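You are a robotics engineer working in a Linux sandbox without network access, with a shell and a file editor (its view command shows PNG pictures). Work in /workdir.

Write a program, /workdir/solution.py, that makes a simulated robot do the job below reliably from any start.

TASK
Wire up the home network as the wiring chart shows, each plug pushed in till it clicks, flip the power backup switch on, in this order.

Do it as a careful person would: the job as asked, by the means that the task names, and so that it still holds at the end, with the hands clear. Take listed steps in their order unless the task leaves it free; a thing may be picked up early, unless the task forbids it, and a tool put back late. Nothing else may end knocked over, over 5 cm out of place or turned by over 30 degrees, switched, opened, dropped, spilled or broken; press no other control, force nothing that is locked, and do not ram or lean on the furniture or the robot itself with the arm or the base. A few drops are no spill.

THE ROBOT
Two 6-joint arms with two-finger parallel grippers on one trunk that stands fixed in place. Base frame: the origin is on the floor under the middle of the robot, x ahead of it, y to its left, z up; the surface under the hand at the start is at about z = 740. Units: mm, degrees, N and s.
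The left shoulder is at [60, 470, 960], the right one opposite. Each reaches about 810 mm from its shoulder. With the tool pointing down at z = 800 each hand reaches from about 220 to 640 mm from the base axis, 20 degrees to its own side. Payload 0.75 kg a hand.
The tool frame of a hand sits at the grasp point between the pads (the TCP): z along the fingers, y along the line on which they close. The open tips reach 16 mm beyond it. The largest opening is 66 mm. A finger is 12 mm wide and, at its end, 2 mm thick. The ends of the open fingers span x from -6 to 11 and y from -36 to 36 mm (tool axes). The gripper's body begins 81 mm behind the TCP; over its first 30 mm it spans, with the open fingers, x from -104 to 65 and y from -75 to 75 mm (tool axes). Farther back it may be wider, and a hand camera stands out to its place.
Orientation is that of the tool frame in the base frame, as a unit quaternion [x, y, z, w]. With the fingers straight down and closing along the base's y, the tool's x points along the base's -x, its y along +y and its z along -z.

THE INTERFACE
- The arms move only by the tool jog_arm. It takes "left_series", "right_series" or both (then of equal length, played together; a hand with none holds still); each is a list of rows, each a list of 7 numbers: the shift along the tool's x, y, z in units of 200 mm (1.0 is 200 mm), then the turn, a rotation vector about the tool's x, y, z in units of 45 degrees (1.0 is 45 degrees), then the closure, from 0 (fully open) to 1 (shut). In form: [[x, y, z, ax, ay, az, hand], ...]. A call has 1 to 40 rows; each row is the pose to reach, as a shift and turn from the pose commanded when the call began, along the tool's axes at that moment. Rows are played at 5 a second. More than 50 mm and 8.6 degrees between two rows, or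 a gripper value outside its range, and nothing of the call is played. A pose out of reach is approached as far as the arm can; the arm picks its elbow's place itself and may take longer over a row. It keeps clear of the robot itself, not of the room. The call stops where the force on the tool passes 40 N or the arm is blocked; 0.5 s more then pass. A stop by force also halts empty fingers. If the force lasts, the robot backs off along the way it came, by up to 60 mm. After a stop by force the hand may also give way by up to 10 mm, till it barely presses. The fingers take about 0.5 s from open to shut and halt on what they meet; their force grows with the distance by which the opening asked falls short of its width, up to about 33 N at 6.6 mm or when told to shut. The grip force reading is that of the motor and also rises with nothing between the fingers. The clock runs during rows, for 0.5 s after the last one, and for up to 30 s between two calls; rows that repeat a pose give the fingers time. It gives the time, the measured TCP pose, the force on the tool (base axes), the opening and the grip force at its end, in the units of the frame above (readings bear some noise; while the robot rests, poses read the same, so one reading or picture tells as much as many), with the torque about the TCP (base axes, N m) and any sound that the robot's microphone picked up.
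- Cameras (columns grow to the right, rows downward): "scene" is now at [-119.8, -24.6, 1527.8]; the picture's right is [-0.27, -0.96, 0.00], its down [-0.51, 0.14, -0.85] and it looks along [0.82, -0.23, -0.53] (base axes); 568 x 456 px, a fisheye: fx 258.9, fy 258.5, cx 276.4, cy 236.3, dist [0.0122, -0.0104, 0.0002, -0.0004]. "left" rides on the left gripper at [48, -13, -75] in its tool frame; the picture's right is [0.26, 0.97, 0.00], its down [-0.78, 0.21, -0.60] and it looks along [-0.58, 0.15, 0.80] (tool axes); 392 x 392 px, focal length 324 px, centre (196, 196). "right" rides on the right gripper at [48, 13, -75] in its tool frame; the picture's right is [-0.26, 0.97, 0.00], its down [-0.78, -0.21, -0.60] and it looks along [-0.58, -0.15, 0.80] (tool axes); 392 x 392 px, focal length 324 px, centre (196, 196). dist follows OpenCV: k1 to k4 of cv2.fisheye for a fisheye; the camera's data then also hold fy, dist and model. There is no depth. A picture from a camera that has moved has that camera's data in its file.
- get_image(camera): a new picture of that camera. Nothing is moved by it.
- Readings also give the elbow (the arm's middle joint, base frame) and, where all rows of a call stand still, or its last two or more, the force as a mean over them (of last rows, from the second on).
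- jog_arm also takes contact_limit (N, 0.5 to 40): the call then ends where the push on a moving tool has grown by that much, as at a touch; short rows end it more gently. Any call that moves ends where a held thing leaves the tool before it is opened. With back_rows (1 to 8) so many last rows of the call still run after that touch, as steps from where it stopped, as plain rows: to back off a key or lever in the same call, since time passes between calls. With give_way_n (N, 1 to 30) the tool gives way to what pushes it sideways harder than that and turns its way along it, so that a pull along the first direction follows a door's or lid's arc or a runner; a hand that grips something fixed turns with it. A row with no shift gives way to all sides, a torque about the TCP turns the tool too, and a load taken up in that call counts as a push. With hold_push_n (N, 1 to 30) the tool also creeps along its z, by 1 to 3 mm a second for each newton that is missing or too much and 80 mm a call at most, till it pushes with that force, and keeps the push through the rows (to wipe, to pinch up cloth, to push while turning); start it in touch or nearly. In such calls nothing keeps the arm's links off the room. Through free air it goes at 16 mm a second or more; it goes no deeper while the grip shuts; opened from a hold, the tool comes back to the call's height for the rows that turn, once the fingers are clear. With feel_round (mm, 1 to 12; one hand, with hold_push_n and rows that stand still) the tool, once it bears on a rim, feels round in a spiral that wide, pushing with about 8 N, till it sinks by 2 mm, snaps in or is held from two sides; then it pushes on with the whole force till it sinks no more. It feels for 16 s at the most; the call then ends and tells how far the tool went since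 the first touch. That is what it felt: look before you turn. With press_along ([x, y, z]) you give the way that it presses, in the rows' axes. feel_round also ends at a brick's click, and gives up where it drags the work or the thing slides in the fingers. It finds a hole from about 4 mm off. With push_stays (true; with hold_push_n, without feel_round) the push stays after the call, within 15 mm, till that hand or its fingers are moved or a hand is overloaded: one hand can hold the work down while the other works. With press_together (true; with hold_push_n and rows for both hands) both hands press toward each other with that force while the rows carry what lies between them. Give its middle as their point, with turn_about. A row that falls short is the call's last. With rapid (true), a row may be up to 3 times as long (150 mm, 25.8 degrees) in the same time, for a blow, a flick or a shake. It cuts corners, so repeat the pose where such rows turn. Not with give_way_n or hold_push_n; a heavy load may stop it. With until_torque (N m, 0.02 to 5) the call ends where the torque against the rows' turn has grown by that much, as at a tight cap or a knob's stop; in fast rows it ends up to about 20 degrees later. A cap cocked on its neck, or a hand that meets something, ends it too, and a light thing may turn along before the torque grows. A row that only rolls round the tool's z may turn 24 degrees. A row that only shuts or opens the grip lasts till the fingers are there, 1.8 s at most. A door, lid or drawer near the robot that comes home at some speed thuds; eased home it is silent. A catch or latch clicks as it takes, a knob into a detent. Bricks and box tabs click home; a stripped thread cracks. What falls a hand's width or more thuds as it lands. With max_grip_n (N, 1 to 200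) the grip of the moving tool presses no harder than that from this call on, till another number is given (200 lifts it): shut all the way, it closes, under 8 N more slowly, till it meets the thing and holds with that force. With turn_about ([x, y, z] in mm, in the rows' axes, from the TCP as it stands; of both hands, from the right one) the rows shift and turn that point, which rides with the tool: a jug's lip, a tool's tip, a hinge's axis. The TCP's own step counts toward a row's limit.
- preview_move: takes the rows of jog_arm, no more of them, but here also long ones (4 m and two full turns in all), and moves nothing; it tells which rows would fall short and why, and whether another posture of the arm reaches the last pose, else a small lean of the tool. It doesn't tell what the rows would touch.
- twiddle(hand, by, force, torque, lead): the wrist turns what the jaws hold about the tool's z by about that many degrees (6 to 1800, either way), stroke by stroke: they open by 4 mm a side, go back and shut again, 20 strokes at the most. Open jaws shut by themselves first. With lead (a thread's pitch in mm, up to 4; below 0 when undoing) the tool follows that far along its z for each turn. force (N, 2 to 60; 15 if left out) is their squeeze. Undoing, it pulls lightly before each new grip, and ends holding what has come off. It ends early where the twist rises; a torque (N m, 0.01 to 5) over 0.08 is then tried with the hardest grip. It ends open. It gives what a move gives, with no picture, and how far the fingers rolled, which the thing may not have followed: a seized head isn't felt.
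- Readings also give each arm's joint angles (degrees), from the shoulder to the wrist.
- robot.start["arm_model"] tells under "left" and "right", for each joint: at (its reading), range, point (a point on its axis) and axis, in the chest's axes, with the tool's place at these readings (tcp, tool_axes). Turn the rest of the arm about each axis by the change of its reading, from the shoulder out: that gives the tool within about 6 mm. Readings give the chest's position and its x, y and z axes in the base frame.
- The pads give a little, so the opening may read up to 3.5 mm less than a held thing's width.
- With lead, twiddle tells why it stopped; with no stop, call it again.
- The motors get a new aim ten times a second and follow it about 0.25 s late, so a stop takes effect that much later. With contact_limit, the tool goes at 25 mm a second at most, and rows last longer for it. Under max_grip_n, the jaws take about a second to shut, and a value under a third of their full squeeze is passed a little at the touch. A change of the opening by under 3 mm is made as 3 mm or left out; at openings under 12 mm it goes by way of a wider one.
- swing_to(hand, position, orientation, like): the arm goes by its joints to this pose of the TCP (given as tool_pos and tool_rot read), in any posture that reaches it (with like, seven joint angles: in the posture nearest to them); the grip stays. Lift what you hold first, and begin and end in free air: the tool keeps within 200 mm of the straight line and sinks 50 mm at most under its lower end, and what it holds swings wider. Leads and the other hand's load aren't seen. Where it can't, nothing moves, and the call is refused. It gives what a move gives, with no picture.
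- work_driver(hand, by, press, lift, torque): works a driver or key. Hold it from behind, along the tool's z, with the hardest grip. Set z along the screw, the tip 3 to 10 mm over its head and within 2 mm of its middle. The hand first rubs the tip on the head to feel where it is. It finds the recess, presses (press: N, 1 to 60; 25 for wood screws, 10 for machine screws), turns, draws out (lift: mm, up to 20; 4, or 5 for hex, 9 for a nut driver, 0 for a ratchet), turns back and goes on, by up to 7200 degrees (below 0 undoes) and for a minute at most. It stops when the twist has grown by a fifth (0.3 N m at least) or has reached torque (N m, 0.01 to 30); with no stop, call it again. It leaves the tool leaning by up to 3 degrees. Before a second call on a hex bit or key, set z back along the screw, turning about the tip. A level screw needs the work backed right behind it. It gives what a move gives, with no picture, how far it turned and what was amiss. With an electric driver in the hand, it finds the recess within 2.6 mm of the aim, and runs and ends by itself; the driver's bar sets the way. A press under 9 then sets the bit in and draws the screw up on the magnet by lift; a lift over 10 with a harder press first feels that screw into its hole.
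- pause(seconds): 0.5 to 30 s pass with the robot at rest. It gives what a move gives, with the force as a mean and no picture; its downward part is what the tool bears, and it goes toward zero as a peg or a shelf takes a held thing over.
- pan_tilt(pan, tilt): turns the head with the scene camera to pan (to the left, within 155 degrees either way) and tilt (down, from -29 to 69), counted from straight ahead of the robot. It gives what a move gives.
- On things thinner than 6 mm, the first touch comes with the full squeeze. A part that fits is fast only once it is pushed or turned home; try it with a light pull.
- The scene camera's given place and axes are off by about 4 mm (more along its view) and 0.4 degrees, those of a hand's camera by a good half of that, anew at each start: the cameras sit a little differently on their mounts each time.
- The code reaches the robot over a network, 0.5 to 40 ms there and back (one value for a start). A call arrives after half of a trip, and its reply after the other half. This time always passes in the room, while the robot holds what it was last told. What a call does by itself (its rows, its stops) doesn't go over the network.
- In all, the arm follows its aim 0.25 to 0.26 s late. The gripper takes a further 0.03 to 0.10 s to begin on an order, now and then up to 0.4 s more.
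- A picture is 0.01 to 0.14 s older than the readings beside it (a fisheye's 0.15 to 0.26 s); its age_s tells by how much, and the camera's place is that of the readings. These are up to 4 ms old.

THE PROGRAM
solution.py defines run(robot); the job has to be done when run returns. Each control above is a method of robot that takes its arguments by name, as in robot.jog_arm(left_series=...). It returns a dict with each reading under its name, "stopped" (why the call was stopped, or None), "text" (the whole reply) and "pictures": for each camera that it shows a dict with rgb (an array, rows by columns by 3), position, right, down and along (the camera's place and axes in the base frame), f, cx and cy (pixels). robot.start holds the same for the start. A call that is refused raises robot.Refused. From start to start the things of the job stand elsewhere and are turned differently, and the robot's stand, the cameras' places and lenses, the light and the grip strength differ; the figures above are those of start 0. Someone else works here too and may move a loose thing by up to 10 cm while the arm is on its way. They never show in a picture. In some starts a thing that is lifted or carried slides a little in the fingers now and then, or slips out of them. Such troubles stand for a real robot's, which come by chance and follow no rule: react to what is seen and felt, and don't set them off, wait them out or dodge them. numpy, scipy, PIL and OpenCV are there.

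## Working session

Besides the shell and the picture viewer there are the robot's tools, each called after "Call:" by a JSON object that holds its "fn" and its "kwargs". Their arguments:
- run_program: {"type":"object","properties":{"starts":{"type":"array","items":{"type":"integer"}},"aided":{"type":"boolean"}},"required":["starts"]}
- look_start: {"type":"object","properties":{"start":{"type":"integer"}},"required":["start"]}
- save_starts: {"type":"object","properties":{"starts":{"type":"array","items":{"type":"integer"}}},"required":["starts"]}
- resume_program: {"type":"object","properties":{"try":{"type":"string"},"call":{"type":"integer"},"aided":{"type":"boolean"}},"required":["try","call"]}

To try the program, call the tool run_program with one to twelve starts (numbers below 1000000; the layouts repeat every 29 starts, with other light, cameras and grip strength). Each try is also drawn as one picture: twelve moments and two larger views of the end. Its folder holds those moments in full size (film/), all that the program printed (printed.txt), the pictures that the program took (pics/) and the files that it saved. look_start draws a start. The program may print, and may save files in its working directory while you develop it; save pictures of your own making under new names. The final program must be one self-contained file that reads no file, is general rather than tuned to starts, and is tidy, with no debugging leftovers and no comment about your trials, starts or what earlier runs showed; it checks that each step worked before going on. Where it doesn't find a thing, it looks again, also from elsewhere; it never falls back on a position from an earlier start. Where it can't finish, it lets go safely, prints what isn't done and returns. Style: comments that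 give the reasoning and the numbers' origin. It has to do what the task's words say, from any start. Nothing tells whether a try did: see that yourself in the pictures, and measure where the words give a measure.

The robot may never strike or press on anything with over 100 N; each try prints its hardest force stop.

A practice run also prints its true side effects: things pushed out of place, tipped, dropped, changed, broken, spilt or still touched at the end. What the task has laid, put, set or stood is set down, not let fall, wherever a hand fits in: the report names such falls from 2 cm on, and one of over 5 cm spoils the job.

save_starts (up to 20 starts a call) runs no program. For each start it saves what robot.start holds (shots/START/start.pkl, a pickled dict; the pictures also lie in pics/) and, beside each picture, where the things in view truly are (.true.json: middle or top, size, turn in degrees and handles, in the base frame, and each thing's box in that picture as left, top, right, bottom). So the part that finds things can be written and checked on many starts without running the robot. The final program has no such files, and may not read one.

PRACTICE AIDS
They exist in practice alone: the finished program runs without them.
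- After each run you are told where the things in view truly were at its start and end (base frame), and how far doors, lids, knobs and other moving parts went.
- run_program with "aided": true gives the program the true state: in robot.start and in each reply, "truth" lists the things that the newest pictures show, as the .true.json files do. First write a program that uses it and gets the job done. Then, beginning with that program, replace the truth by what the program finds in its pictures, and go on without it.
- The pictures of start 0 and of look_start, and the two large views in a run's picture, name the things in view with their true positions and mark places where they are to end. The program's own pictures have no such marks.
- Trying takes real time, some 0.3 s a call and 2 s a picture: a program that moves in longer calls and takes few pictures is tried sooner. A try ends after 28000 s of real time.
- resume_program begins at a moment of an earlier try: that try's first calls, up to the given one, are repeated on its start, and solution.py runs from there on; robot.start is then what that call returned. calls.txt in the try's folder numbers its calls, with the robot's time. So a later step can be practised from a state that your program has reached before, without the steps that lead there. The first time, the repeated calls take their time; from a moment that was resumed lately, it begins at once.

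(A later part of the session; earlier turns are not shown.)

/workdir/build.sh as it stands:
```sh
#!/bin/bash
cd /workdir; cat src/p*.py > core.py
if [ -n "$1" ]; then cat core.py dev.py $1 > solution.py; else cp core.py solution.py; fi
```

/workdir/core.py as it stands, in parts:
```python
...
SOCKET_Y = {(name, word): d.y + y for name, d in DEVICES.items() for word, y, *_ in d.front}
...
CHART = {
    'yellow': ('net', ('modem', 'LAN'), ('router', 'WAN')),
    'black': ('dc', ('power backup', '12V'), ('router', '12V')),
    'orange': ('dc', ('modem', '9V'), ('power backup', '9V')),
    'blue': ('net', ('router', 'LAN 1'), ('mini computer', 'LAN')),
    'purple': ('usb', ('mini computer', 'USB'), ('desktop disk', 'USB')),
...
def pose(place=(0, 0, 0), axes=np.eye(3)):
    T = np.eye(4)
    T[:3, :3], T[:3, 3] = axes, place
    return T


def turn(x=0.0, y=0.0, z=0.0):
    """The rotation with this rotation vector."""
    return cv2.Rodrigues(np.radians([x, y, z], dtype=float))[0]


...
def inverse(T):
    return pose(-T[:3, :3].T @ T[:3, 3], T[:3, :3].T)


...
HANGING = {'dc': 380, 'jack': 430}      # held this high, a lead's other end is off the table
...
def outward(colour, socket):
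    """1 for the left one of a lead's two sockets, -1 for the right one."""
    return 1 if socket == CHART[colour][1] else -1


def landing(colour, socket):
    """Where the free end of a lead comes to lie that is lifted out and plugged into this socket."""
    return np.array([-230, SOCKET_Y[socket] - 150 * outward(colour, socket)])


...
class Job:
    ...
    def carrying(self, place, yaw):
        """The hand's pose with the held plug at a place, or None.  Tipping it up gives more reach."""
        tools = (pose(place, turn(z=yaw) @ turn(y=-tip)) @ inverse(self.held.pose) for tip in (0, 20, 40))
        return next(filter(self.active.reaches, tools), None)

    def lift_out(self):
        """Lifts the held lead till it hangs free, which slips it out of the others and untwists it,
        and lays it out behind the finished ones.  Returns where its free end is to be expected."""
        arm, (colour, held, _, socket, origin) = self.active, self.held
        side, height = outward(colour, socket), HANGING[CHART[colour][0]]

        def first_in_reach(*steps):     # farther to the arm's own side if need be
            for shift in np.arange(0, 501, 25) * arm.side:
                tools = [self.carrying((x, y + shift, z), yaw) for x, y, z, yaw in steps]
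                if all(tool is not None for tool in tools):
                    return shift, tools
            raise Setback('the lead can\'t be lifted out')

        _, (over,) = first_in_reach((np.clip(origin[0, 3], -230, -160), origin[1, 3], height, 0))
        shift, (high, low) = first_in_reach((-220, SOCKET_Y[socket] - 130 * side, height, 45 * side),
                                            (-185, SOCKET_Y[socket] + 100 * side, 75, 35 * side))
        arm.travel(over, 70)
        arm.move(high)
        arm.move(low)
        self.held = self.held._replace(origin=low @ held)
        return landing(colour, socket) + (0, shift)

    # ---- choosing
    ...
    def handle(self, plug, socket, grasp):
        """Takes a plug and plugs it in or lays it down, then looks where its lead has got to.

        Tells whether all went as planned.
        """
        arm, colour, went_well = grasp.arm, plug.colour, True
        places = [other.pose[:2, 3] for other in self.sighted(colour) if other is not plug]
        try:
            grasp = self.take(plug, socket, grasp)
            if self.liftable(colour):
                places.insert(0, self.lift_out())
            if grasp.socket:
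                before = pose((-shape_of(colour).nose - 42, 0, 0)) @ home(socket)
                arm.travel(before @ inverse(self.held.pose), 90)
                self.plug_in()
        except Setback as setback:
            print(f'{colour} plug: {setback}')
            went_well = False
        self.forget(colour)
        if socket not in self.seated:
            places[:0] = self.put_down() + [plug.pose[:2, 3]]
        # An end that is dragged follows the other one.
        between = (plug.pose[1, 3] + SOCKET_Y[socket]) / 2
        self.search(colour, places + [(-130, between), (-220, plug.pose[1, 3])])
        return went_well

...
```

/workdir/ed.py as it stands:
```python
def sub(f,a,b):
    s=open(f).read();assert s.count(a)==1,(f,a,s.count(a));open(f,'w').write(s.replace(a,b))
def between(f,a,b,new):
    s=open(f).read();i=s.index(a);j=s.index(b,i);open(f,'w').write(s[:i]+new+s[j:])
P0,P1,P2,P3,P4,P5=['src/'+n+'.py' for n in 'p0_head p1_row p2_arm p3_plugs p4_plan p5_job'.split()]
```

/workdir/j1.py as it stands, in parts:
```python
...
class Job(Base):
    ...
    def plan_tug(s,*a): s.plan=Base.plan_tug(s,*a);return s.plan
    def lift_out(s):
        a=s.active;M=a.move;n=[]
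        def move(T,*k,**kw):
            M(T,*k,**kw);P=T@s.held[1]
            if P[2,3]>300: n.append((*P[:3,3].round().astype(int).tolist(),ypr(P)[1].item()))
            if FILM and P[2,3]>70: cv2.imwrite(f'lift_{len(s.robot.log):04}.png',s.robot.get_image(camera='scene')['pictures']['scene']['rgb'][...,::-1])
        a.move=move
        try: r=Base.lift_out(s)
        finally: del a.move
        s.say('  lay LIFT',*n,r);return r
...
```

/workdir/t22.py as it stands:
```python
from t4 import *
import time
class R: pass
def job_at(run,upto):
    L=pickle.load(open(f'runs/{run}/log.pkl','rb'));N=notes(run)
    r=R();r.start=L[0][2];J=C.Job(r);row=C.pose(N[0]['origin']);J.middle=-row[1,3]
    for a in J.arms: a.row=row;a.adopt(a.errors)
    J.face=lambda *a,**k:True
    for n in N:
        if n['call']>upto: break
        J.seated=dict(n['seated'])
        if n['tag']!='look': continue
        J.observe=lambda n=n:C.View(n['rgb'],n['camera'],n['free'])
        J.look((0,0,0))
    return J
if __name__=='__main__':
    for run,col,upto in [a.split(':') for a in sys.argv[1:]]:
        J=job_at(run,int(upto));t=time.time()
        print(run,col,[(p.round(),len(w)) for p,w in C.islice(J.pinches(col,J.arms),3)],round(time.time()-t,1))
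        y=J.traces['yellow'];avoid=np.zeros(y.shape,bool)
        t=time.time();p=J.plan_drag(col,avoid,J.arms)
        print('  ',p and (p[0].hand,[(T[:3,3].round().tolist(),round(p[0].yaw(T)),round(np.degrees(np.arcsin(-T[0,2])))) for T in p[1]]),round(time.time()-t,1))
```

```bash
cd /workdir && cat src/p4_plan.py; cat src/p0_head.py
```

```text
# ------------------------------------------------------------------------------------------------
# Planning grasps
# ------------------------------------------------------------------------------------------------
# At a pitch of 22 the fingers' front edges are upright and stay clear of a device's front; at 42
# the back of the hand is still 15 mm over the cables.  The more pitch, the farther the reach; near
# the shoulder it takes less, or the wrist would be straight.
PITCHES = (22, 26, 30, 34, 38, 42, 14)
HANGING = {'dc': 380, 'jack': 430}      # held this high, a lead's other end is off the table
# A way to take a plug.  With no socket it serves only to lay the plug down in a better place.
Grasp = namedtuple('Grasp', 'cost arm tool opening socket')


def home(socket):
    """The pose of a plug that is pushed home: its body touches the device."""
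    return pose((-BODY / 2, SOCKET_Y[socket], SOCKET_Z))


def outward(colour, socket):
    """1 for the left one of a lead's two sockets, -1 for the right one."""
    return 1 if socket == CHART[colour][1] else -1


def landing(colour, socket):
    """Where the free end of a lead comes to lie that is lifted out and plugged into this socket."""
    return np.array([-230, SOCKET_Y[socket] - 150 * outward(colour, socket)])


def keyed(colour):
    return CHART[colour][0] in ('net', 'usb')


def hold(colour, pitch, along=0.0):
    """The tool in the frame of a plug, with the fingertips 1.2 mm over the plug's underside."""
    tips = apply(tool_pose((0, 0, 0), 0, pitch), FINGER[2:4])
    return tool_pose((along - tips[:, 0].mean(), 0,
                      1.2 - shape_of(colour).height / 2 - tips[:, 2].min()), 0, pitch)


def lowest_tip(tool, opening):
    return min(apply(tool, finger_outline(opening, side)[1:4])[:, 2].min() for side in (-1, 1))


def roll_of(plug):
    return np.degrees(np.arctan2(plug[2, 1], plug[2, 2]))


def hand_points(opening):
    """Points on the fingers and on the gripper's body, in tool axes, from the description."""
    fingers = [lattice(np.linspace(-2 - 35 * t, TIP_BACK + 19.5 * t, 3),
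                       np.outer([-1, 1], opening / 2 + np.array([0, 2.1 + 40 * t])).ravel(),
                       [TIP_Z - (TIP_Z + 81) * t]) for t in np.linspace(0, 1, 14)]
    body = lattice(np.linspace(-104, 68, 9), np.linspace(-75, 75, 9), [-78, -111])
    return np.vstack(fingers + [body])


def obstacles(sockets):
    """Boxes (low and high corner) that the hand keeps out of, given the sockets that hold plugs."""
    boxes = [[(0, d.y - d.width / 2, 0), (d.depth, d.y + d.width / 2, BOARD + d.height + 3)]
             for d in DEVICES.values()]
    boxes += [[(4, -438, 0), (115, 338, BOARD)],
              [(85, -90, 0), (115, 90, 135)],           # the router's aerials
              [(135, -999, 0), (999, 999, 400)],        # the chart behind the row
              [(-400, 465, 0), (135, 999, 65)]]         # other people's things to the left
    boxes += [[(-BODY - SLEEVE, SOCKET_Y[s] - 8, SOCKET_Z - 7), (0, SOCKET_Y[s] + 8, SOCKET_Z + 7)]
              for s in sockets]
    return np.array(boxes, float)


def collides(tool, opening, boxes, margin=2.0):
    points = apply(tool, hand_points(opening))[:, None]
    return bool(((points > boxes[:, 0] - margin) & (points < boxes[:, 1] + margin)).all(-1).any())


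def finger_places(sighting):
    """Where the fingers may come down: cost, place along the plug, height, room left and right."""
    places = []
    for along in (0, -3, 3, -6, 6, -9):
        under = (ALONG >= along - 10) & (ALONG <= along + 7)    # a finger's length at cable height
        room = sighting.room[:, under].min(1)
        cost = abs(along) / 20 + 6 * sighting.covered[under].any() + sighting.covered.any()
        if room.min() >= 4:     # enough for the tip, whose slanted back then pushes a cable away
            places.append((cost + max(0, 9 - room.min()) / 4, along, 1.2, np.clip(room - 2, 2, 8)))
        places.append((cost + 3 - room.min() / 10, along, CABLE + .7, np.array([5, 5])))
    return places


def tool_at(sighting, pitch, along, low, room):
    """The tool's pose and opening for taking a plug, with the fingertips `low` over the table."""
    shape, roll = shape_of(sighting.colour), roll_of(sighting.pose)
    # The fingers right a plug that is rolled by 20 degrees but jam on its corners from 30 on, so
    # the hand leans by the rest; at 40 degrees the gripper's body comes down to the cables.
    lean = np.sign(roll) * np.clip(abs(roll) - 18, 0, 40)
    rest = np.radians(abs(roll - lean))
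    room = np.minimum(room, max(4, 8 - abs(lean) / 2))
    opening = shape.width * np.cos(rest) + (shape.height - 2 * shape.rounding) * np.sin(rest) + room.sum()
    frame = sighting.pose @ pose(axes=turn(x=lean - roll)) @ pose((0, (room[0] - room[1]) / 2, 0))
    tool = frame @ hold(sighting.colour, pitch, along)
    return pose(frame[:3, 2] / frame[2, 2] * max(0, low - lowest_tip(tool, opening))) @ tool, opening


# ------------------------------------------------------------------------------------------------
# Planning to drag a lead
# ------------------------------------------------------------------------------------------------
# A loose lead lies as a U.  Pinched at its bend and dragged, it follows like a trailer.
# A Drag holds the bend's places, how far the U has turned at each, and how far it is pushed together.
Drag = namedtuple('Drag', 'places turns squeeze')
EDGE = -330                     # the bend stays on the table, whose near edge is at -348


def on_plan(image, places, outside=0.0):
    """A map of the table, read at an array of places."""
    return sample(image.astype(np.float32), (np.atleast_2d(places) - PLAN[0, 0])[None, :, ::-1], outside)[0]


def widened(mask, by):
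    return cv2.distanceTransform(np.uint8(mask < .5), cv2.DIST_L2, 3) <= by


def under_loop(colour):
    """The part of the table that a lead hangs over when both its ends are plugged in."""
    left, right = (SOCKET_Y[socket] for socket in CHART[colour][1:])
    # Finished loops reach 165 to 195 mm out from the row, and bulge to a width of 90 mm at least.
    size = (190, max(45, (left - right) / 2))
    inside = ((np.abs(PLAN - [0, (left + right) / 2]) / size) ** 2.5).sum(-1) < 1
    # Near the row the cables are high, where the fingers are 30 mm wider than at their tips.
    return inside | (PLAN[..., 0] > -100) & (PLAN[..., 1] < left + 35) & (PLAN[..., 1] > right - 35)


def cable_behind(trace, plug):
    """Places 5 mm apart along the first 150 mm of a plug's cable, and its direction at each.

    Where another lead hides the cable, it is taken to run straight on.
    """
    places, yaws = [apply(plug, (-BODY / 2 - SLEEVE, 0, 0))[:2]], [heading(plug) + 180]
    bends = np.arange(-30, 31, 5)
    for _ in range(30):
        ways = toward(yaws[-1] + bends)
        probes = places[-1] + ways[:, None] * np.arange(3, 19, 2)[:, None]
        seen = on_plan(trace, probes.reshape(-1, 2)).reshape(len(bends), -1).mean(1)
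        best = np.argmax(seen - np.abs(bends) / 150)
        places.append(places[-1] + 5 * ways[best])
        yaws.append(yaws[-1] + .7 * bends[best])
    count = 1 + np.flatnonzero(np.r_[True, on_plan(trace, places)[1:] > .5])[-1]
    return np.array(places[:count]), np.array(yaws[:count])


def drags(bend, front):
    """Ways to drag a U by its bend: back along its length, and then to either side."""
    length = np.linalg.norm(front - bend)
    ahead = (front - bend) / length
    for x, aside in lattice(EDGE + np.array([0, 25, 50, 80]), np.arange(-330, 331, 30), [0])[:, :2]:
        corner = bend - ahead * max(0, bend[0] - x) / max(.7, ahead[0])
        places = np.vstack([np.linspace(bend, corner, 8)[:-1], np.linspace(corner, (x, corner[1] + aside), 25)])
        turns, squeeze, trailing = [], 0, front
        for place in places:
            way = trailing - place
            squeeze = max(squeeze, length - np.linalg.norm(way))
            trailing = place + way * min(1, length / np.linalg.norm(way))
            turns.append(np.degrees(np.arctan2(way @ [-ahead[1], ahead[0]], way @ ahead)))
        yield Drag(places, np.array(turns), squeeze)


def dragged(points, drag, k=-1):
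    """Where points of the U are at a step of the drag."""
    return drag.places[k] + (points - drag.places[0]) @ turn(z=drag.turns[k])[:2, :2].T


def pinch(place, yaw, pitch, lean):
    """The tool with its fingertips on the table at a place, leaning toward the row by `lean`."""
    tool = pose(axes=turn(y=lean)) @ tool_pose((0, 0, 0), yaw, pitch)
    lowest = min(apply(tool, FINGER[2:4]), key=lambda corner: corner[2])
    return pose((*place, 0) - lowest) @ tool
"""Wire up the home network as its chart shows, then switch the power backup on.

The arms' readings are off by several degrees, while a socket leaves about a millimetre of play.
So the row of devices serves as the measuring rod: every hand picture that shows it tells where
that camera truly is, and from many such pictures each arm learns its own joint offsets.  Plugs
are found by colour, measured again in the fingers, lined up with their sockets and pushed home.

Lengths are in mm, angles in degrees unless said otherwise, poses are 4 x 4 matrices.  All work is
done in the row frame: its origin is on the table under the middle of the router's front, x points
into the sockets, y to the left and z up.
"""
from collections import Counter, namedtuple
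from copy import copy
from functools import cache
from itertools import islice, product, takewhile

import cv2
import numpy as np
from scipy.spatial.transform import Rotation

cv2.setNumThreads(1)

# ------------------------------------------------------------------------------------------------
# The things of the job.  Their sizes were measured by triangulation in hand pictures; where the
# row stands and where the leads lie is found anew in the pictures.
# ------------------------------------------------------------------------------------------------
TABLE_Z = 740.0                 # the table top in the base frame, from the robot's description
BOARD = 18.0                    # thickness of the board that carries the devices
SOCKET_Z = 40.0                 # all sockets are at this height above the table

# Middle, size, grey of case and print, then the print: on top (word, mm behind the front, height,
# width) and on the front (word, y of the socket under it, its kind, height, width).
Device = namedtuple('Device', 'y width depth height grey ink top front')
DEVICES = {
    'modem': Device(280, 100, 90, 45, .80, .10, [('MODEM', 26.5, 13.9, 75.2)],
                    [('LAN', 24, 'net', 8.9, 24.6), ('9V', -24, 'dc', 8.7, 14.7)]),
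    'power backup': Device(160, 110, 100, 52, .15, .80,
                           [('POWER', 33.4, 12.6, 65.9), ('BACKUP', 14.2, 12.6, 74.4)],
                           [('9V', 25, 'dc', 8.7, 14.7), ('12V', -25, 'dc', 8.9, 21.6)]),
    'router': Device(0, 180, 110, 45, .85, .10, [('ROUTER', 32.3, 22.8, 137.6)],
                     [('12V', 66, 'dc', 8.9, 21.6), ('WAN', 22, 'net', 8.2, 28.6),
                      ('LAN 1', -22, 'net', 7.9, 33.7), ('LAN 2', -66, 'net', 7.9, 33.7)]),
    'mini computer': Device(-175, 140, 120, 52, .35, .85,
                            [('MINI', 39.2, 13.6, 37.8), ('COMPUTER', 18.2, 13.4, 108.6)],
                            [('LAN', 44, 'net', 8.9, 24.6), ('USB', 0, 'usb', 8.65, 24.8),
                             ('AUDIO', -44, 'jack', 7.6, 34.5)]),
    'desktop disk': Device(-300, 80, 120, 48, .28, .85,
                           [('DESKTOP', 35.5, 9.35, 61.5), ('DISK', 21.3, 9.3, 30.2)],
                           [('USB', 0, 'usb', 8.65, 24.8)]),
    'desk speaker': Device(-392.5, 75, 80, 100, .28, .85,
                           [('DESK', 25.6, 9.1, 32.5), ('SPEAKER', 12.5, 9.0, 57.4)],
                           [('IN', 0, 'jack', 9.2, 11.2)]),
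}
HOLES = {'net': (12.9, 9.1), 'usb': (13.0, 5.5), 'dc': (6.5, 6.5), 'jack': (4.5, 4.5)}
SOCKET_Y = {(name, word): d.y + y for name, d in DEVICES.items() for word, y, *_ in d.front}

# The wiring chart: each lead's colour, its kind of plug and the two sockets that it joins.  It
# sets no order.  A finished lead hangs over the loose ones, which then have to be dragged out and
# may roll over; so on each half of the row the plugs that have an upper side come first.
CHART = {
    'yellow': ('net', ('modem', 'LAN'), ('router', 'WAN')),
    'black': ('dc', ('power backup', '12V'), ('router', '12V')),
    'orange': ('dc', ('modem', '9V'), ('power backup', '9V')),
    'blue': ('net', ('router', 'LAN 1'), ('mini computer', 'LAN')),
    'purple': ('usb', ('mini computer', 'USB'), ('desktop disk', 'USB')),
    'green': ('jack', ('mini computer', 'AUDIO'), ('desk speaker', 'IN')),
}


class Setback(Exception):
    """A step didn't work; the job goes on from a new look."""


# ------------------------------------------------------------------------------------------------
# Poses and pictures
# ------------------------------------------------------------------------------------------------
FOCAL, PIXELS = 324.2, 392      # the hand cameras
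CENTRE = (PIXELS - 1) / 2


def pose(place=(0, 0, 0), axes=np.eye(3)):
    T = np.eye(4)
    T[:3, :3], T[:3, 3] = axes, place
    return T


def turn(x=0.0, y=0.0, z=0.0):
    """The rotation with this rotation vector."""
    return cv2.Rodrigues(np.radians([x, y, z], dtype=float))[0]


def rotation_vector(axes):
    return Rotation.from_matrix(axes).as_rotvec(degrees=True)


def inverse(T):
    return pose(-T[:3, :3].T @ T[:3, 3], T[:3, :3].T)


def apply(T, points):
    return np.asarray(points, float) @ T[:3, :3].T + T[:3, 3]


def difference(A, B):
    """The shift and the turn that take pose B to pose A, in the axes that both are given in."""
    return np.r_[A[:3, 3] - B[:3, 3], rotation_vector(A[:3, :3] @ B[:3, :3].T)]


def moved(T, step):
    """Pose T shifted by step[:3] and turned about its own origin by step[3:]."""
    return pose(T[:3, 3] + step[:3], turn(*step[3:]) @ T[:3, :3])


def tool_pose(place, yaw=0.0, pitch=0.0):
    """Fingers down and closing along y, then pitched to point forward, then turned about z."""
    return pose(place, turn(z=yaw) @ turn(y=-pitch) @ np.diag([-1.0, 1.0, -1.0]))


def heading(T):
    """The direction in which a plug points, seen from above."""
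    return np.degrees(np.arctan2(T[1, 0], T[0, 0]))


def toward(yaw):
    return np.stack([np.cos(np.radians(yaw)), np.sin(np.radians(yaw))], -1)


def wrapped(angle):
    return (angle + 180) % 360 - 180


def project(camera, points):
    """Pixels of points in a hand camera whose axes are right, down and along."""
    q = (np.asarray(points, float) - camera[:3, 3]) @ camera[:3, :3]
    return FOCAL * q[..., :2] / np.maximum(q[..., 2:], 1.0) + CENTRE


def rays(camera, pixels):
    flat = (np.asarray(pixels, float) - CENTRE) / FOCAL
    return np.concatenate([flat, np.ones_like(flat[..., :1])], -1) @ camera[:3, :3].T


def sample(image, pixels, outside=0.0):
    """Values of an image at a 2-D array of fractional pixels."""
    return cv2.remap(image, np.asarray(pixels, np.float32), None, cv2.INTER_LINEAR,
                     borderMode=cv2.BORDER_CONSTANT, borderValue=(outside,) * 4)


def grey(rgb):
    return cv2.cvtColor(rgb, cv2.COLOR_RGB2GRAY).astype(np.float32) / 255


def fill(mask, pixels, value=1):
    cv2.fillPoly(mask, [np.round(np.clip(pixels, -4000, 4000) * 4).astype(np.int32)], value,
                 shift=2)


def robust_fit(residuals, start, prior, sigma, scales):
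    """Gauss-Newton on residuals(x) with outliers damped and x held near the prior.

    There is one round for each of the scales: residuals well over it count as outliers.
    """
    x = np.array(start, float)
    stiffness = np.diag(1 / np.square(sigma))
    for scale in scales:
        error = residuals(x)
        slope = np.column_stack([(residuals(x + d) - error) / .01 for d in .01 * np.eye(len(x))])
        weighted = slope.T / (scale ** 2 + error ** 2)
        x -= np.linalg.solve(weighted @ slope + stiffness,
                             weighted @ error + stiffness @ (x - prior))
    return x
```

```bash
cd /workdir && cat src/p2_arm.py; cat t32.py; cat tr.py; cat dev.py
```

```text
# ------------------------------------------------------------------------------------------------
# The arms
# ------------------------------------------------------------------------------------------------
FULL_OPENING = 66.0
TIP_Z, TIP_BACK = 16.3, 7.5     # the fingertips' end and its rear corner, in tool axes
# A finger's outline as its camera sees it (tool x, distance outward from the pad, tool z), fitted
# to pictures at several openings: up the outer edge, the tip's three corners, up the inner edge.
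FINGER = np.array([[11.9, 11.6, -5.5], [TIP_BACK, 2.1, TIP_Z], [TIP_BACK, 0, TIP_Z],
                   [-2.0, 0, TIP_Z - .2], [-19.0, 4.7, -30.5]])
# How far each joint trails its command through friction, from fits of command against reading.
# At the shoulder that is 8 mm of tool height, so every reversal has to take up this slack first.
SLACK = np.array([.13, 1.0, .22, .15, .2, .1])
STIFFNESS = np.array([4.3, 4.5, 5.0, .9, 2.7, .5])   # N m per degree, from pressing on the table
WRIST_REACH = 585               # shoulder to wrist; the arm is straight, and limp, at 606
NEAREST = 200                   # from 175 on, the hand meets the arm's own foot
# The robot keeps its gripper clear of its trunk.  By preview_move, these points of the gripper's
# body have to stay ahead of x = 186 in the base frame; the joints' slack adds 5 mm to that.
TRUNK_X = 191
GRIPPER = [(x, y, z) for x, y in ((45, 0), (0, 75), (0, -75), (-104, 0)) for z in (-81, -111)]


def finger_outline(opening, side):
    return FINGER * [1, side, 1] + [0, side * opening / 2, 0]


class Arm:
    """One arm.  Its poses are true ones, in the row frame, as far as they have been learned."""

    def __init__(self, robot, hand, row):
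        self.robot, self.hand = robot, hand
        self.side = 1 if hand == 'left' else -1
        model = robot.start['arm_model'][hand]
        self.moving = [0, 1, 3, 4, 5, 6]        # the third of the seven joints is fixed
        chest = np.array(robot.start['chest position'])
        self.zero = np.array(model['at'])[self.moving]
        self.limits = np.array(model['range'])[self.moving]
        self.points = np.array(model['point'])[self.moving] + chest
        axes = np.array(model['axis'])[self.moving]
        self.axes = axes / np.linalg.norm(axes, axis=1)[:, None]
        self.zero_pose = pose(np.array(model['tcp']) + chest,
                              Rotation.from_matrix(np.transpose(model['tool_axes'])).as_matrix())
        # The camera in the tool frame, from the robot's description.
        s = self.side
        self.drawn_mount = pose((48, -13 * s, -75), Rotation.from_matrix(np.transpose(
            [[.255 * s, .967, 0], [-.7756, .204 * s, -.5975], [-.5775, .153 * s, .802]])).as_matrix())
        self.finger_mount = self.drawn_mount
        self.mount_known = False
        self.row = row
        self.fixes = []
        self.adopt(np.zeros(15))
        self.lag = np.zeros(6)
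        self.closure = 0.0
        self.heard = ''                         # the sounds since someone last emptied this
        self.read(robot.start)

    # ---- kinematics

    def chain(self, angles):
        """Tool poses, joint axes and points on them in the base frame, for rows of joint angles."""
        turns = np.radians(np.atleast_2d(angles) - self.zero)
        R, t = np.tile(np.eye(3), (len(turns), 1, 1)), np.zeros((len(turns), 3))
        axes, points = [], []
        for axis, point, angle in zip(self.axes, self.points, turns.T[:, :, None, None]):
            axes.append(R @ axis)
            points.append(R @ point + t)
            K = np.cross(np.eye(3), axis)
            R = R @ (np.eye(3) + np.sin(angle) * K + (1 - np.cos(angle)) * K @ K)
            t = points[-1] - R @ point
        T = np.tile(np.eye(4), (len(turns), 1, 1))
        T[:, :3, :3], T[:, :3, 3] = R, t
        return T @ self.zero_pose, np.stack(axes, 1), np.stack(points, 1)

    def joints_for(self, target, angles):
        """The joint angles nearest to the given ones that put the tool at a base-frame pose."""
        lever = np.repeat([1, 3.5], 3)          # a degree counts as its arc at the 200 mm hand
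        for _ in range(25):
            (T,), (axes,), (points,) = self.chain(angles)
            error = difference(target, T) * lever
            if np.abs(error).max() < .02:
                break
            slope = np.c_[np.radians(np.cross(axes, T[:3, 3] - points)), axes].T * lever[:, None]
            step = np.linalg.solve(slope.T @ slope + .002 * np.eye(6), slope.T @ error)
            angles = angles + step / max(1, np.abs(step).max() / 20)
        return angles

    def readings_for(self, target, angles):
        return self.joints_for(inverse(self.frame) @ target, angles + self.offsets) - self.offsets

    def stretch(self, target):
        """The distance from shoulder to wrist with the tool at the target."""
        return np.linalg.norm(apply(target, (0, 0, -200)) - apply(self.frame, self.points[1]))

    def bearing(self, target):
        """The direction from the shoulder to the wrist, seen from above."""
        way = apply(target, (0, 0, -200)) - apply(self.frame, self.points[1])
        return np.degrees(np.arctan2(way[1], way[0]))

    def yaw(self, target):
        """The hand's heading, counted the way round that the wrist can turn to it."""
        return self.bearing(target) + wrapped(heading(target) + 180 - self.bearing(target))

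    def twin(self, angles):
        """The other posture of the wrist for the same pose: bent the other way, and rolled over."""
        return np.r_[angles[:3], wrapped(angles[3] + 180), -angles[4] - 2 * self.offsets[4],
                     wrapped(angles[5] + 180)]

    def reaches(self, target, stretch=WRIST_REACH):
        if not NEAREST < self.stretch(target) < stretch:
            return False
        inward = -self.side * self.bearing(target)
        guess = np.array([inward, 0, 80, 0, 95, inward + self.side * self.yaw(target)])
        angles = self.readings_for(target, guess)
        if angles[4] + self.offsets[4] < 0:
            angles = self.twin(angles)
        # The hand's bend from the forearm.  To pitch up beyond the straight wrist, the forearm has
        # to roll round that singular posture, and it needs some degrees to the side for that.
        roll = np.radians(angles[3])
        down, aside = (angles[4] + self.offsets[4]) * np.array([np.cos(roll), abs(np.sin(roll))])
        return ((down > 6 or aside > max(6, -down))
                and np.all((angles > self.limits[:, 0] + 4) & (angles < self.limits[:, 1] - 4))
                and apply(self.chain(angles)[0][0], GRIPPER)[:, 0].min() > TRUNK_X)

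    def read(self, reply):
        # The pose is given more finely than the joint angles, so these are worked out from it.
        self.angles = self.joints_for(
            pose(reply[self.hand + '_tool_pos'],
                 Rotation.from_quat(reply[self.hand + '_tool_rot']).as_matrix()),
            np.array(reply[self.hand + '_joint angles'])[self.moving])
        self.opening = reply[self.hand + '_grip_width']
        self.support = reply[self.hand + '_force'][2]

    @property
    def tool(self):
        return self.frame @ self.chain(self.angles + self.offsets)[0][0]

    @property
    def camera(self):
        return self.tool @ self.mount

    # ---- learning where the hand truly is

    def adopt(self, errors):
        """Takes on six joint offsets, the base's shift and turn, and the camera's turn."""
        self.errors, self.offsets = errors, errors[:6]
        shoulder = pose(self.points[1])
        self.frame = moved(inverse(self.row) @ shoulder, errors[6:12]) @ inverse(shoulder)
        self.mount = pose(axes=turn(*errors[12:])) @ self.finger_mount

    def learn(self, fix):
        """Fits the arm's errors to all camera fixes so far."""
        # Single fixes scatter by 0.4 mm and 0.1 degrees more than their patches account for.
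        spread = np.linalg.inv(fix.information + 1e-4 * np.eye(6)) + np.diag(np.repeat([.4, .1], 3) ** 2)
        self.fixes.append((self.angles, fix.camera, np.linalg.cholesky(np.linalg.inv(spread)).T))
        angles, seen, weights = (np.array(column) for column in zip(*self.fixes))

        def residuals(errors):
            self.adopt(errors)
            T = self.frame @ self.chain(angles + self.offsets)[0] @ self.mount
            miss = np.c_[T[:, :3, 3] - seen[:, :3, 3],
                         rotation_vector(T[:, :3, :3] @ seen[:, :3, :3].transpose(0, 2, 1))]
            return np.einsum('nij,nj->ni', weights, miss).ravel()

        # Expected sizes: the wrist's joints are off the most; the scene camera gave the row's place
        # within about 10 mm and a degree; the table's height is known.
        sigma = [1, 1, 1, 3, 3, 3, 12, 12, 3, .7, .7, 1.2, .3, .3, .3]
        scales = (200, 50, 12, 3, 2) if len(self.fixes) < 12 else (4, 2)
        self.adopt(robust_fit(residuals, self.errors, np.zeros(15), sigma, scales))

    def measure_mount(self, pictures):
        """Finds the camera's place on the hand from the dark fingers in (picture, opening) pairs."""
        along = np.linspace(.08, .92, 16)[:, None]

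        def edges(opening, mount):
            """Pixels on the fingers' two long edges and the tip's, with normals pointing out."""
            pixels, normals = [], []
            for side in (-1, 1):
                corners = finger_outline(opening, side)
                for k, shares in ((0, along), (2, along[4:12:2]), (3, along)):
                    line = project(mount, corners[k] + shares * (corners[k + 1] - corners[k]))
                    way = (line[-1] - line[0]) / np.linalg.norm(line[-1] - line[0])
                    pixels.append(line)
                    normals.append(np.tile([-way[1] * side, way[0] * side], (len(line), 1)))
            return np.vstack(pixels), np.vstack(normals)

        shift = np.zeros(6)
        for reach in (28, 14, 7, 3):            # pixels; a mount 5 mm off shifts the tips by 18
            marks = []
            for rgb, opening in pictures:
                pixels, normals = edges(opening, moved(self.drawn_mount, shift))
                steps = np.arange(-reach - 2, reach + 2.1, .5)
                profile = sample(cv2.GaussianBlur(grey(rgb), (0, 0), .6),
                                 pixels[:, None] + steps[:, None] * normals[:, None], np.nan)
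                rise = np.nan_to_num(profile[:, 4:] - profile[:, :-4])
                contrast = np.nan_to_num(rise / (profile[:, :-4] + .1))
                near = np.abs(np.arange(rise.shape[1]) - contrast.argmax(1)[:, None]) <= 3
                weight = np.clip(rise, 0, None) * near + 1e-9
                marks.append((pixels + normals * (weight @ steps[2:-2] / weight.sum(1))[:, None],
                              normals, contrast.max(1) > .5))

            def residuals(x):
                return np.concatenate([
                    ((edges(opening, moved(self.drawn_mount, x))[0] - at) * normals).sum(1)[clear]
                    for (_, opening), (at, normals, clear) in zip(pictures, marks)])

            shift = robust_fit(residuals, shift, np.zeros(6), [1, 1, 1, .08, .08, .08],
                               (reach / 2, reach / 4, reach / 8))
        self.finger_mount = moved(self.drawn_mount, shift)
        self.mount_known = True
        self.adopt(self.errors)

    def unhidden(self, margin=3):
        """The pixels that the fingers don't cover."""
        covered = np.zeros((PIXELS, PIXELS), np.uint8)
        for side in (-1, 1):
            p = project(self.mount, finger_outline(self.opening, side))
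            outer, inner = (b + 900 * (a - b) / np.linalg.norm(a - b)
                            for a, b in ((p[0], p[1]), (p[4], p[3])))
            fill(covered, np.vstack([outer, p[1:4], inner, outer + inner - p[2]]))
        margin = margin if self.mount_known else 20
        return cv2.dilate(covered, np.ones((2 * margin + 1,) * 2)) == 0

    def picture(self):
        return self.call('get_image', camera=self.hand)['pictures'][self.hand]['rgb']

    def orient(self, rgb, usable):
        """Learns from the row in a picture just taken.  Returns the Fix, or None."""
        practised = len(self.fixes) >= 5
        # Before anything is learned the camera may be off by 6 degrees and 15 mm: 50 pixels.
        doubt, reach = ((1.0, .3), 9) if practised else ((8, 4), 55)
        fix = locate_camera(rgb, usable, self.camera, doubt, reach)
        if fix is not None and fix.count >= (6 if practised else 25):
            self.learn(fix)
        return fix

    # ---- moving

    def call(self, control, **arguments):
        try:
            reply = getattr(self.robot, control)(**arguments)
        except self.robot.Refused as refusal:
            raise Setback(f'the robot refused a call: {refusal}') from refusal
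        self.heard += str(reply.get('heard') or '')
        return reply

    def jog(self, rows, **options):
        """Plays rows; tells whether the call ran to its end."""
        reply = self.call('jog_arm', **{self.hand + '_series': rows}, **options)
        self.read(reply)
        if reply['stopped']:                    # a stop sets the command to the reading
            self.lag = np.zeros(6)
        return not reply['stopped']

    def command(self, angles):
        """Plays rows of commanded joint angles; the command so far is the reading plus the lag."""
        rows = [self.angles + self.lag]
        for row in angles:      # a nearly straight wrist rolls fast; the robot takes 30 degrees a row
            rows.extend(np.linspace(rows[-1], row, int(np.abs(row - rows[-1]).max() / 12) + 2)[1:])
        T = self.chain(rows)[0]
        return all(self.jog([[*step[:3, 3] / 200, *rotation_vector(step[:3, :3]) / 45, self.closure]
                             for step in inverse(T[first]) @ T[first + 1:first + 41]])
                   for first in range(0, len(T) - 1, 40))

    def move(self, target, step=22.0):
        """Goes to the target on a straight line, by at most `step` mm in a row."""
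        start = self.tool
        way = difference(target, start)
        count = int(max(np.linalg.norm(way[:3]) / step, np.linalg.norm(way[3:]) / 4.5)) + 1
        angles, lag, rows = self.angles, self.lag, []
        for share in np.arange(1, count + 1) / count:
            before, angles = angles, self.readings_for(moved(start, way * share), angles)
            if abs(angles[3]) > 160:    # the forearm's roll is near its stop
                angles = self.twin(angles)
            # A joint that is to stay within a few hundredths of a degree is left where it is.
            lag = np.where(np.abs(angles - before) > .03 / count, SLACK * np.sign(angles - before), lag)
            if not rows and np.abs(lag - self.lag).max() > .2:
                rows.append(before + lag)
            rows.append(angles + lag)
        began = self.angles
        if not self.command(rows + rows[-1:]):
            raise Setback(f'the {self.hand} hand was stopped on its way')
        # A joint that has truly moved trails by its whole slack, the others by what is left over.
        turned = (np.abs(self.angles - began) > .3) & (np.abs(lag) == SLACK)
        self.lag = np.where(turned, lag, np.clip(rows[-1] - self.angles, -SLACK, SLACK))
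        if np.linalg.norm(difference(target, self.tool)) > 20:      # twice what the slack explains
            raise Setback(f'the {self.hand} hand fell short of its aim')

    def travel(self, target, height=110):
        """Goes up till the TCP is at least that high, across, and down to the target."""
        start, end = (pose((0, 0, max(0, height - T[2, 3]))) @ T for T in (self.tool, target))
        way = [start, end]
        if abs(self.yaw(end) - self.yaw(start)) > 120:  # the short way round may meet a stop
            way.insert(1, tool_pose((start[:3, 3] + end[:3, 3]) / 2,
                                    (self.yaw(start) + self.yaw(end)) / 2, 10))
        for T in way:
            if np.linalg.norm(difference(T, self.tool)) > 6:
                self.move(T)
        if target[2, 3] < height:
            self.move(target)

    def aim(self, angles):
        """Commands these joint angles as they are, and gives the arm time to get there."""
        done = self.command([(self.angles + self.lag + angles) / 2, angles, angles])
        if done:
            self.lag = angles - self.angles
        return done

    def nudge(self, step):
        """Adds a small shift and turn to the command as it stands, so joints keep their slack."""
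        return self.aim(self.readings_for(moved(self.tool, step), self.angles) + self.lag)

    def press(self, target, slack, force, point):
        """Aims at the target while pushing with a force (N) at a point.

        A blocked tool that is merely told to go on pushes sideways half as hard as ahead, because
        the joints differ in stiffness.  So force is asked for as the joint torques that make it.
        """
        _, (axes,), (points,) = self.chain(self.angles + self.offsets)
        levers = np.cross(axes, apply(inverse(self.frame), point) - points)
        torques = levers @ (self.frame[:3, :3].T @ force) / 1000
        return self.aim(self.readings_for(target, self.angles) + slack + torques / STIFFNESS)

    def grip(self, opening):
        self.closure = 1 - min(1, opening / FULL_OPENING)
        self.jog([[0, 0, 0, 0, 0, 0, self.closure]] * 3)

from t22 import *
# offline: reachability of lift_out for all sockets and row offsets
for run in ('027_start14','027_start9','027_start11'):
  J=job_at(run,100)
  for col in ('black','orange','green'):
    for k in C.CHART[col][1:]:
      for a in J.arms:
        if a.hand=='right' and col!='green': continue
        J.active=a;L=[];h=C.inverse(C.hold(col,22));J.held=C.Held(col,h,h,k,C.pose((-100,dict(black=330,orange=0,green=-80)[col],5)))
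        a.move=a.travel=lambda T,*x:L.append((*(T@h)[:2,3].round().astype(int).tolist(),round(np.degrees(np.arcsin((T@h)[2,0])))))
        try: r=J.lift_out()
        except C.Setback as e: r=e
        print(round(J.middle),col,C.SOCKET_Y[k],a.hand,L,r)
import sys,glob,re
# compact trace: one line per TAKE; -a shows all, else only the troubled ones
allf='-a' in sys.argv
for pat in [a for a in sys.argv[1:] if a!='-a']:
  for d in sorted(glob.glob(f'/workdir/runs/{pat}*'),key=lambda d:int(d.split('start')[-1])):
    if '_start' in pat and not d.endswith(pat): continue
    try: L=open(d+'/trace.txt').read().splitlines()
    except OSError: continue
    rows=[]
    for l in L:
        l=re.sub(r'\s+',' ',l).replace('[ ','[').replace('. ',' ').replace('.]',']');k,_,r=l.partition(' ')
        if r.startswith('TAKE'): rows.append(k+re.sub(r' cost \S+','',r[4:]))
        elif r.startswith(('SWEEP','CHECK','SWITCH','DRAG')): rows.append(k+' '+r)
        elif r.startswith('found'): rows[-1]+=' n=%d'%r.count('(')
        elif r.startswith('lies'): rows[-1]+=' '+r.split(' err')[0][5:]
        elif r.startswith('push'): rows[-1]+=' '+{'home':'H','missed':'m','stuck':'s','blocked':'b'}[r.split()[1]]
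        elif r.startswith('SETBACK'): rows[-1]+=' !'+r[12:40]
        elif r.startswith('lay'): rows[-1]+=' '+r
    print(d.split('/')[-1],L[-1].split()[0],'H',sum(' H' in r for r in rows),'m',sum(r.count(' m ') for r in rows),'b',sum(r.count(' b ') for r in rows))
    for r in rows:
        if allf or not (re.search(r'\]( b)*( m)?( b)* H$',r) or 'SWEEP 0 n=12' in r or r.endswith(' ok')): print('  ',r)

import pickle, time, traceback
np.set_printoptions(precision=2,suppress=True,linewidth=170)
class Spy:
    def __init__(s,robot): s._r=robot; s.start=robot.start; s.Refused=robot.Refused; s.log=[('start',{},robot.start)]; s.notes=[]
    def __getattr__(s,n):
        f=getattr(s._r,n)
        def g(**k):
            r=f(**k); s.log.append((n,k,r)); return r
        return g
    def dump(s): pickle.dump(s.log,open('log.pkl','wb')); pickle.dump(s.notes,open('notes.pkl','wb'))
def wrap(fn):
    def run(robot):
        spy=Spy(robot)
        try: fn(spy)
        except Exception: print(traceback.format_exc()[-900:])
        finally: spy.dump()
    return run
import os
START=int(os.getcwd().split('start')[-1]) if 'start' in os.getcwd() else 0
YOFFS={2:-100,3:-50,11:100,12:50,14:-100,17:-50,19:100}
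ORIGIN=np.array([548,85+YOFFS.get(START%29,0),740.])
```

```bash
cd /workdir && cat > e_a.py <<'EOF'
from ed import *
sub(P5,'''        tools = (pose(place, turn(z=yaw) @ turn(y=-tip)) @ inverse(self.held.pose) for tip in (0, 20, 40))
''','''        tools = (pose(place, turn(z=share * yaw) @ turn(y=-tip)) @ inverse(self.held.pose)
                 for share in (1, .5, 0) for tip in (0, 20, 40))
''')
sub(P5,'''    def lift_out(self):''','''    def lift_out(self, handing_over):''')
sub(P5,'''        side, height = outward(colour, socket), HANGING[CHART[colour][0]]
''','''        side = -arm.side if handing_over else outward(colour, socket)
        height, y = HANGING[CHART[colour][0]], SOCKET_Y[socket]
''')
sub(P5,'''        shift, (high, low) = first_in_reach((-220, SOCKET_Y[socket] - 130 * side, height, 45 * side),
                                            (-185, SOCKET_Y[socket] + 100 * side, 75, 35 * side))
''','''        _, (high, low) = first_in_reach((-220, y - 130 * side, height, 45 * side),
                                        (-185, max(-440, y + 100 * side), 75, 35 * side))
''')
sub(P5,'''        return landing(colour, socket) + (0, shift)
''','''        return (high @ held)[:2, 3]
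''')
sub(P5,'''                tools = [self.carrying((x, y + shift, z), yaw) for x, y, z, yaw in steps]
                if all(tool is not None for tool in tools):
                    return shift, tools
''','''                tools = [self.carrying((x, y + shift, z), yaw) for x, y, z, yaw in steps]
                if all(tool is not None for tool in tools):
                    return tools
''')
sub(P5,'''        _, (over,) = first_in_reach(''','''        over, = first_in_reach(''')
sub(P5,'''        _, (high, low) = first_in_reach((-220, y - 130 * side, height, 45 * side),
                                        (-185,''','''        high, low = first_in_reach((-220, y - 130 * side, height, 45 * side),
                                   (-185,''')
sub(P5,'self.lift_out())','self.lift_out(grasp.socket is None))')
EOF
python e_a.py && sed -i 's/def lift_out(s):/def lift_out(s,h):/; s/Base.lift_out(s)/Base.lift_out(s,h)/' j1.py && sed -i 's/r=J.lift_out()/r=J.lift_out(col=="green" and a.hand=="left")/' t32.py && ./build.sh j1.py && python t32.py
```

```text
15 black 135 left [(-160, 330, 0), (-220, 5, 40), (-185, 235, 0)] [-220.    5.]
15 black 66 left [(-160, 330, 0), (-220, 196, 0), (-185, -34, 0)] [-220.  196.]
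15 orange 256 left [(-160, 0, 40), (-220, 126, 20), (-185, 356, 0)] [-220.  126.]
15 orange 185 left [(-160, 0, 40), (-220, 315, 0), (-185, 85, 0)] [-220.  315.]
15 green -219 left [(-160, 20, 40), (-220, 61, 20), (-185, -169, 40)] [-220.   61.]
15 green -219 right [(-160, -80, 20), (-220, -349, 0), (-185, -119, 0)] [-220. -349.]
15 green -392.5 left [(-160, 20, 40), (-220, 12, 20), (-185, -165, 40)] [-220.    12.5]
15 green -392.5 right [(-160, -80, 20), (-220, -262, 0), (-185, -440, 0)] [-220.  -262.5]
-85 black 135 left [(-160, 330, 0), (-220, 5, 0), (-185, 235, 0)] [-220.    5.]
-85 black 66 left [(-160, 330, 0), (-220, 196, 0), (-185, -34, 0)] [-220.  196.]
-85 orange 256 left [(-160, 0, 0), (-220, 126, 0), (-185, 356, 0)] [-220.  126.]
-85 orange 185 left [(-160, 0, 0), (-220, 315, 0), (-185, 85, 0)] [-220.  315.]
-85 green -219 left [(-160, -80, 40), (-220, -39, 20), (-185, -269, 40)] [-220.  -39.]
-85 green -219 right [(-160, -105, 40), (-220, -349, 0), (-185, -119, 0)] [-220. -349.]
-85 green -392.5 left [(-160, -80, 40), (-220, -88, 20), (-185, -265, 40)] [-220.   -87.5]
-85 green -392.5 right [(-160, -105, 40), (-220, -262, 0), (-185, -440, 0)] [-220.  -262.5]
-185 black 135 left [(-160, 330, 0), (-220, 5, 0), (-185, 235, 0)] [-220.    5.]
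-185 black 66 left [(-160, 330, 0), (-220, 196, 0), (-185, -34, 0)] [-220.  196.]
-185 orange 256 left [(-160, 0, 0), (-220, 126, 0), (-185, 356, 0)] [-220.  126.]
-185 orange 185 left [(-160, 0, 0), (-220, 315, 0), (-185, 85, 0)] [-220.  315.]
-185 green -219 left [(-160, -80, 20), (-220, -89, 0), (-185, -319, 20)] [-220.  -89.]
-185 green -219 right [(-160, -205, 40), (-220, -349, 0), (-185, -119, 0)] [-220. -349.]
-185 green -392.5 left [(-160, -80, 20), (-220, -188, 20), (-185, -365, 40)] [-220.  -187.5]
-185 green -392.5 right [(-160, -205, 40), (-220, -262, 40), (-185, -440, 0)] [-220.  -262.5]
```

```bash
cd /workdir && sed -i "s/^ONLY=.*/ONLY=tuple(CHART)/" j1.py && ./build.sh j1.py
```

```text
(no output)
```

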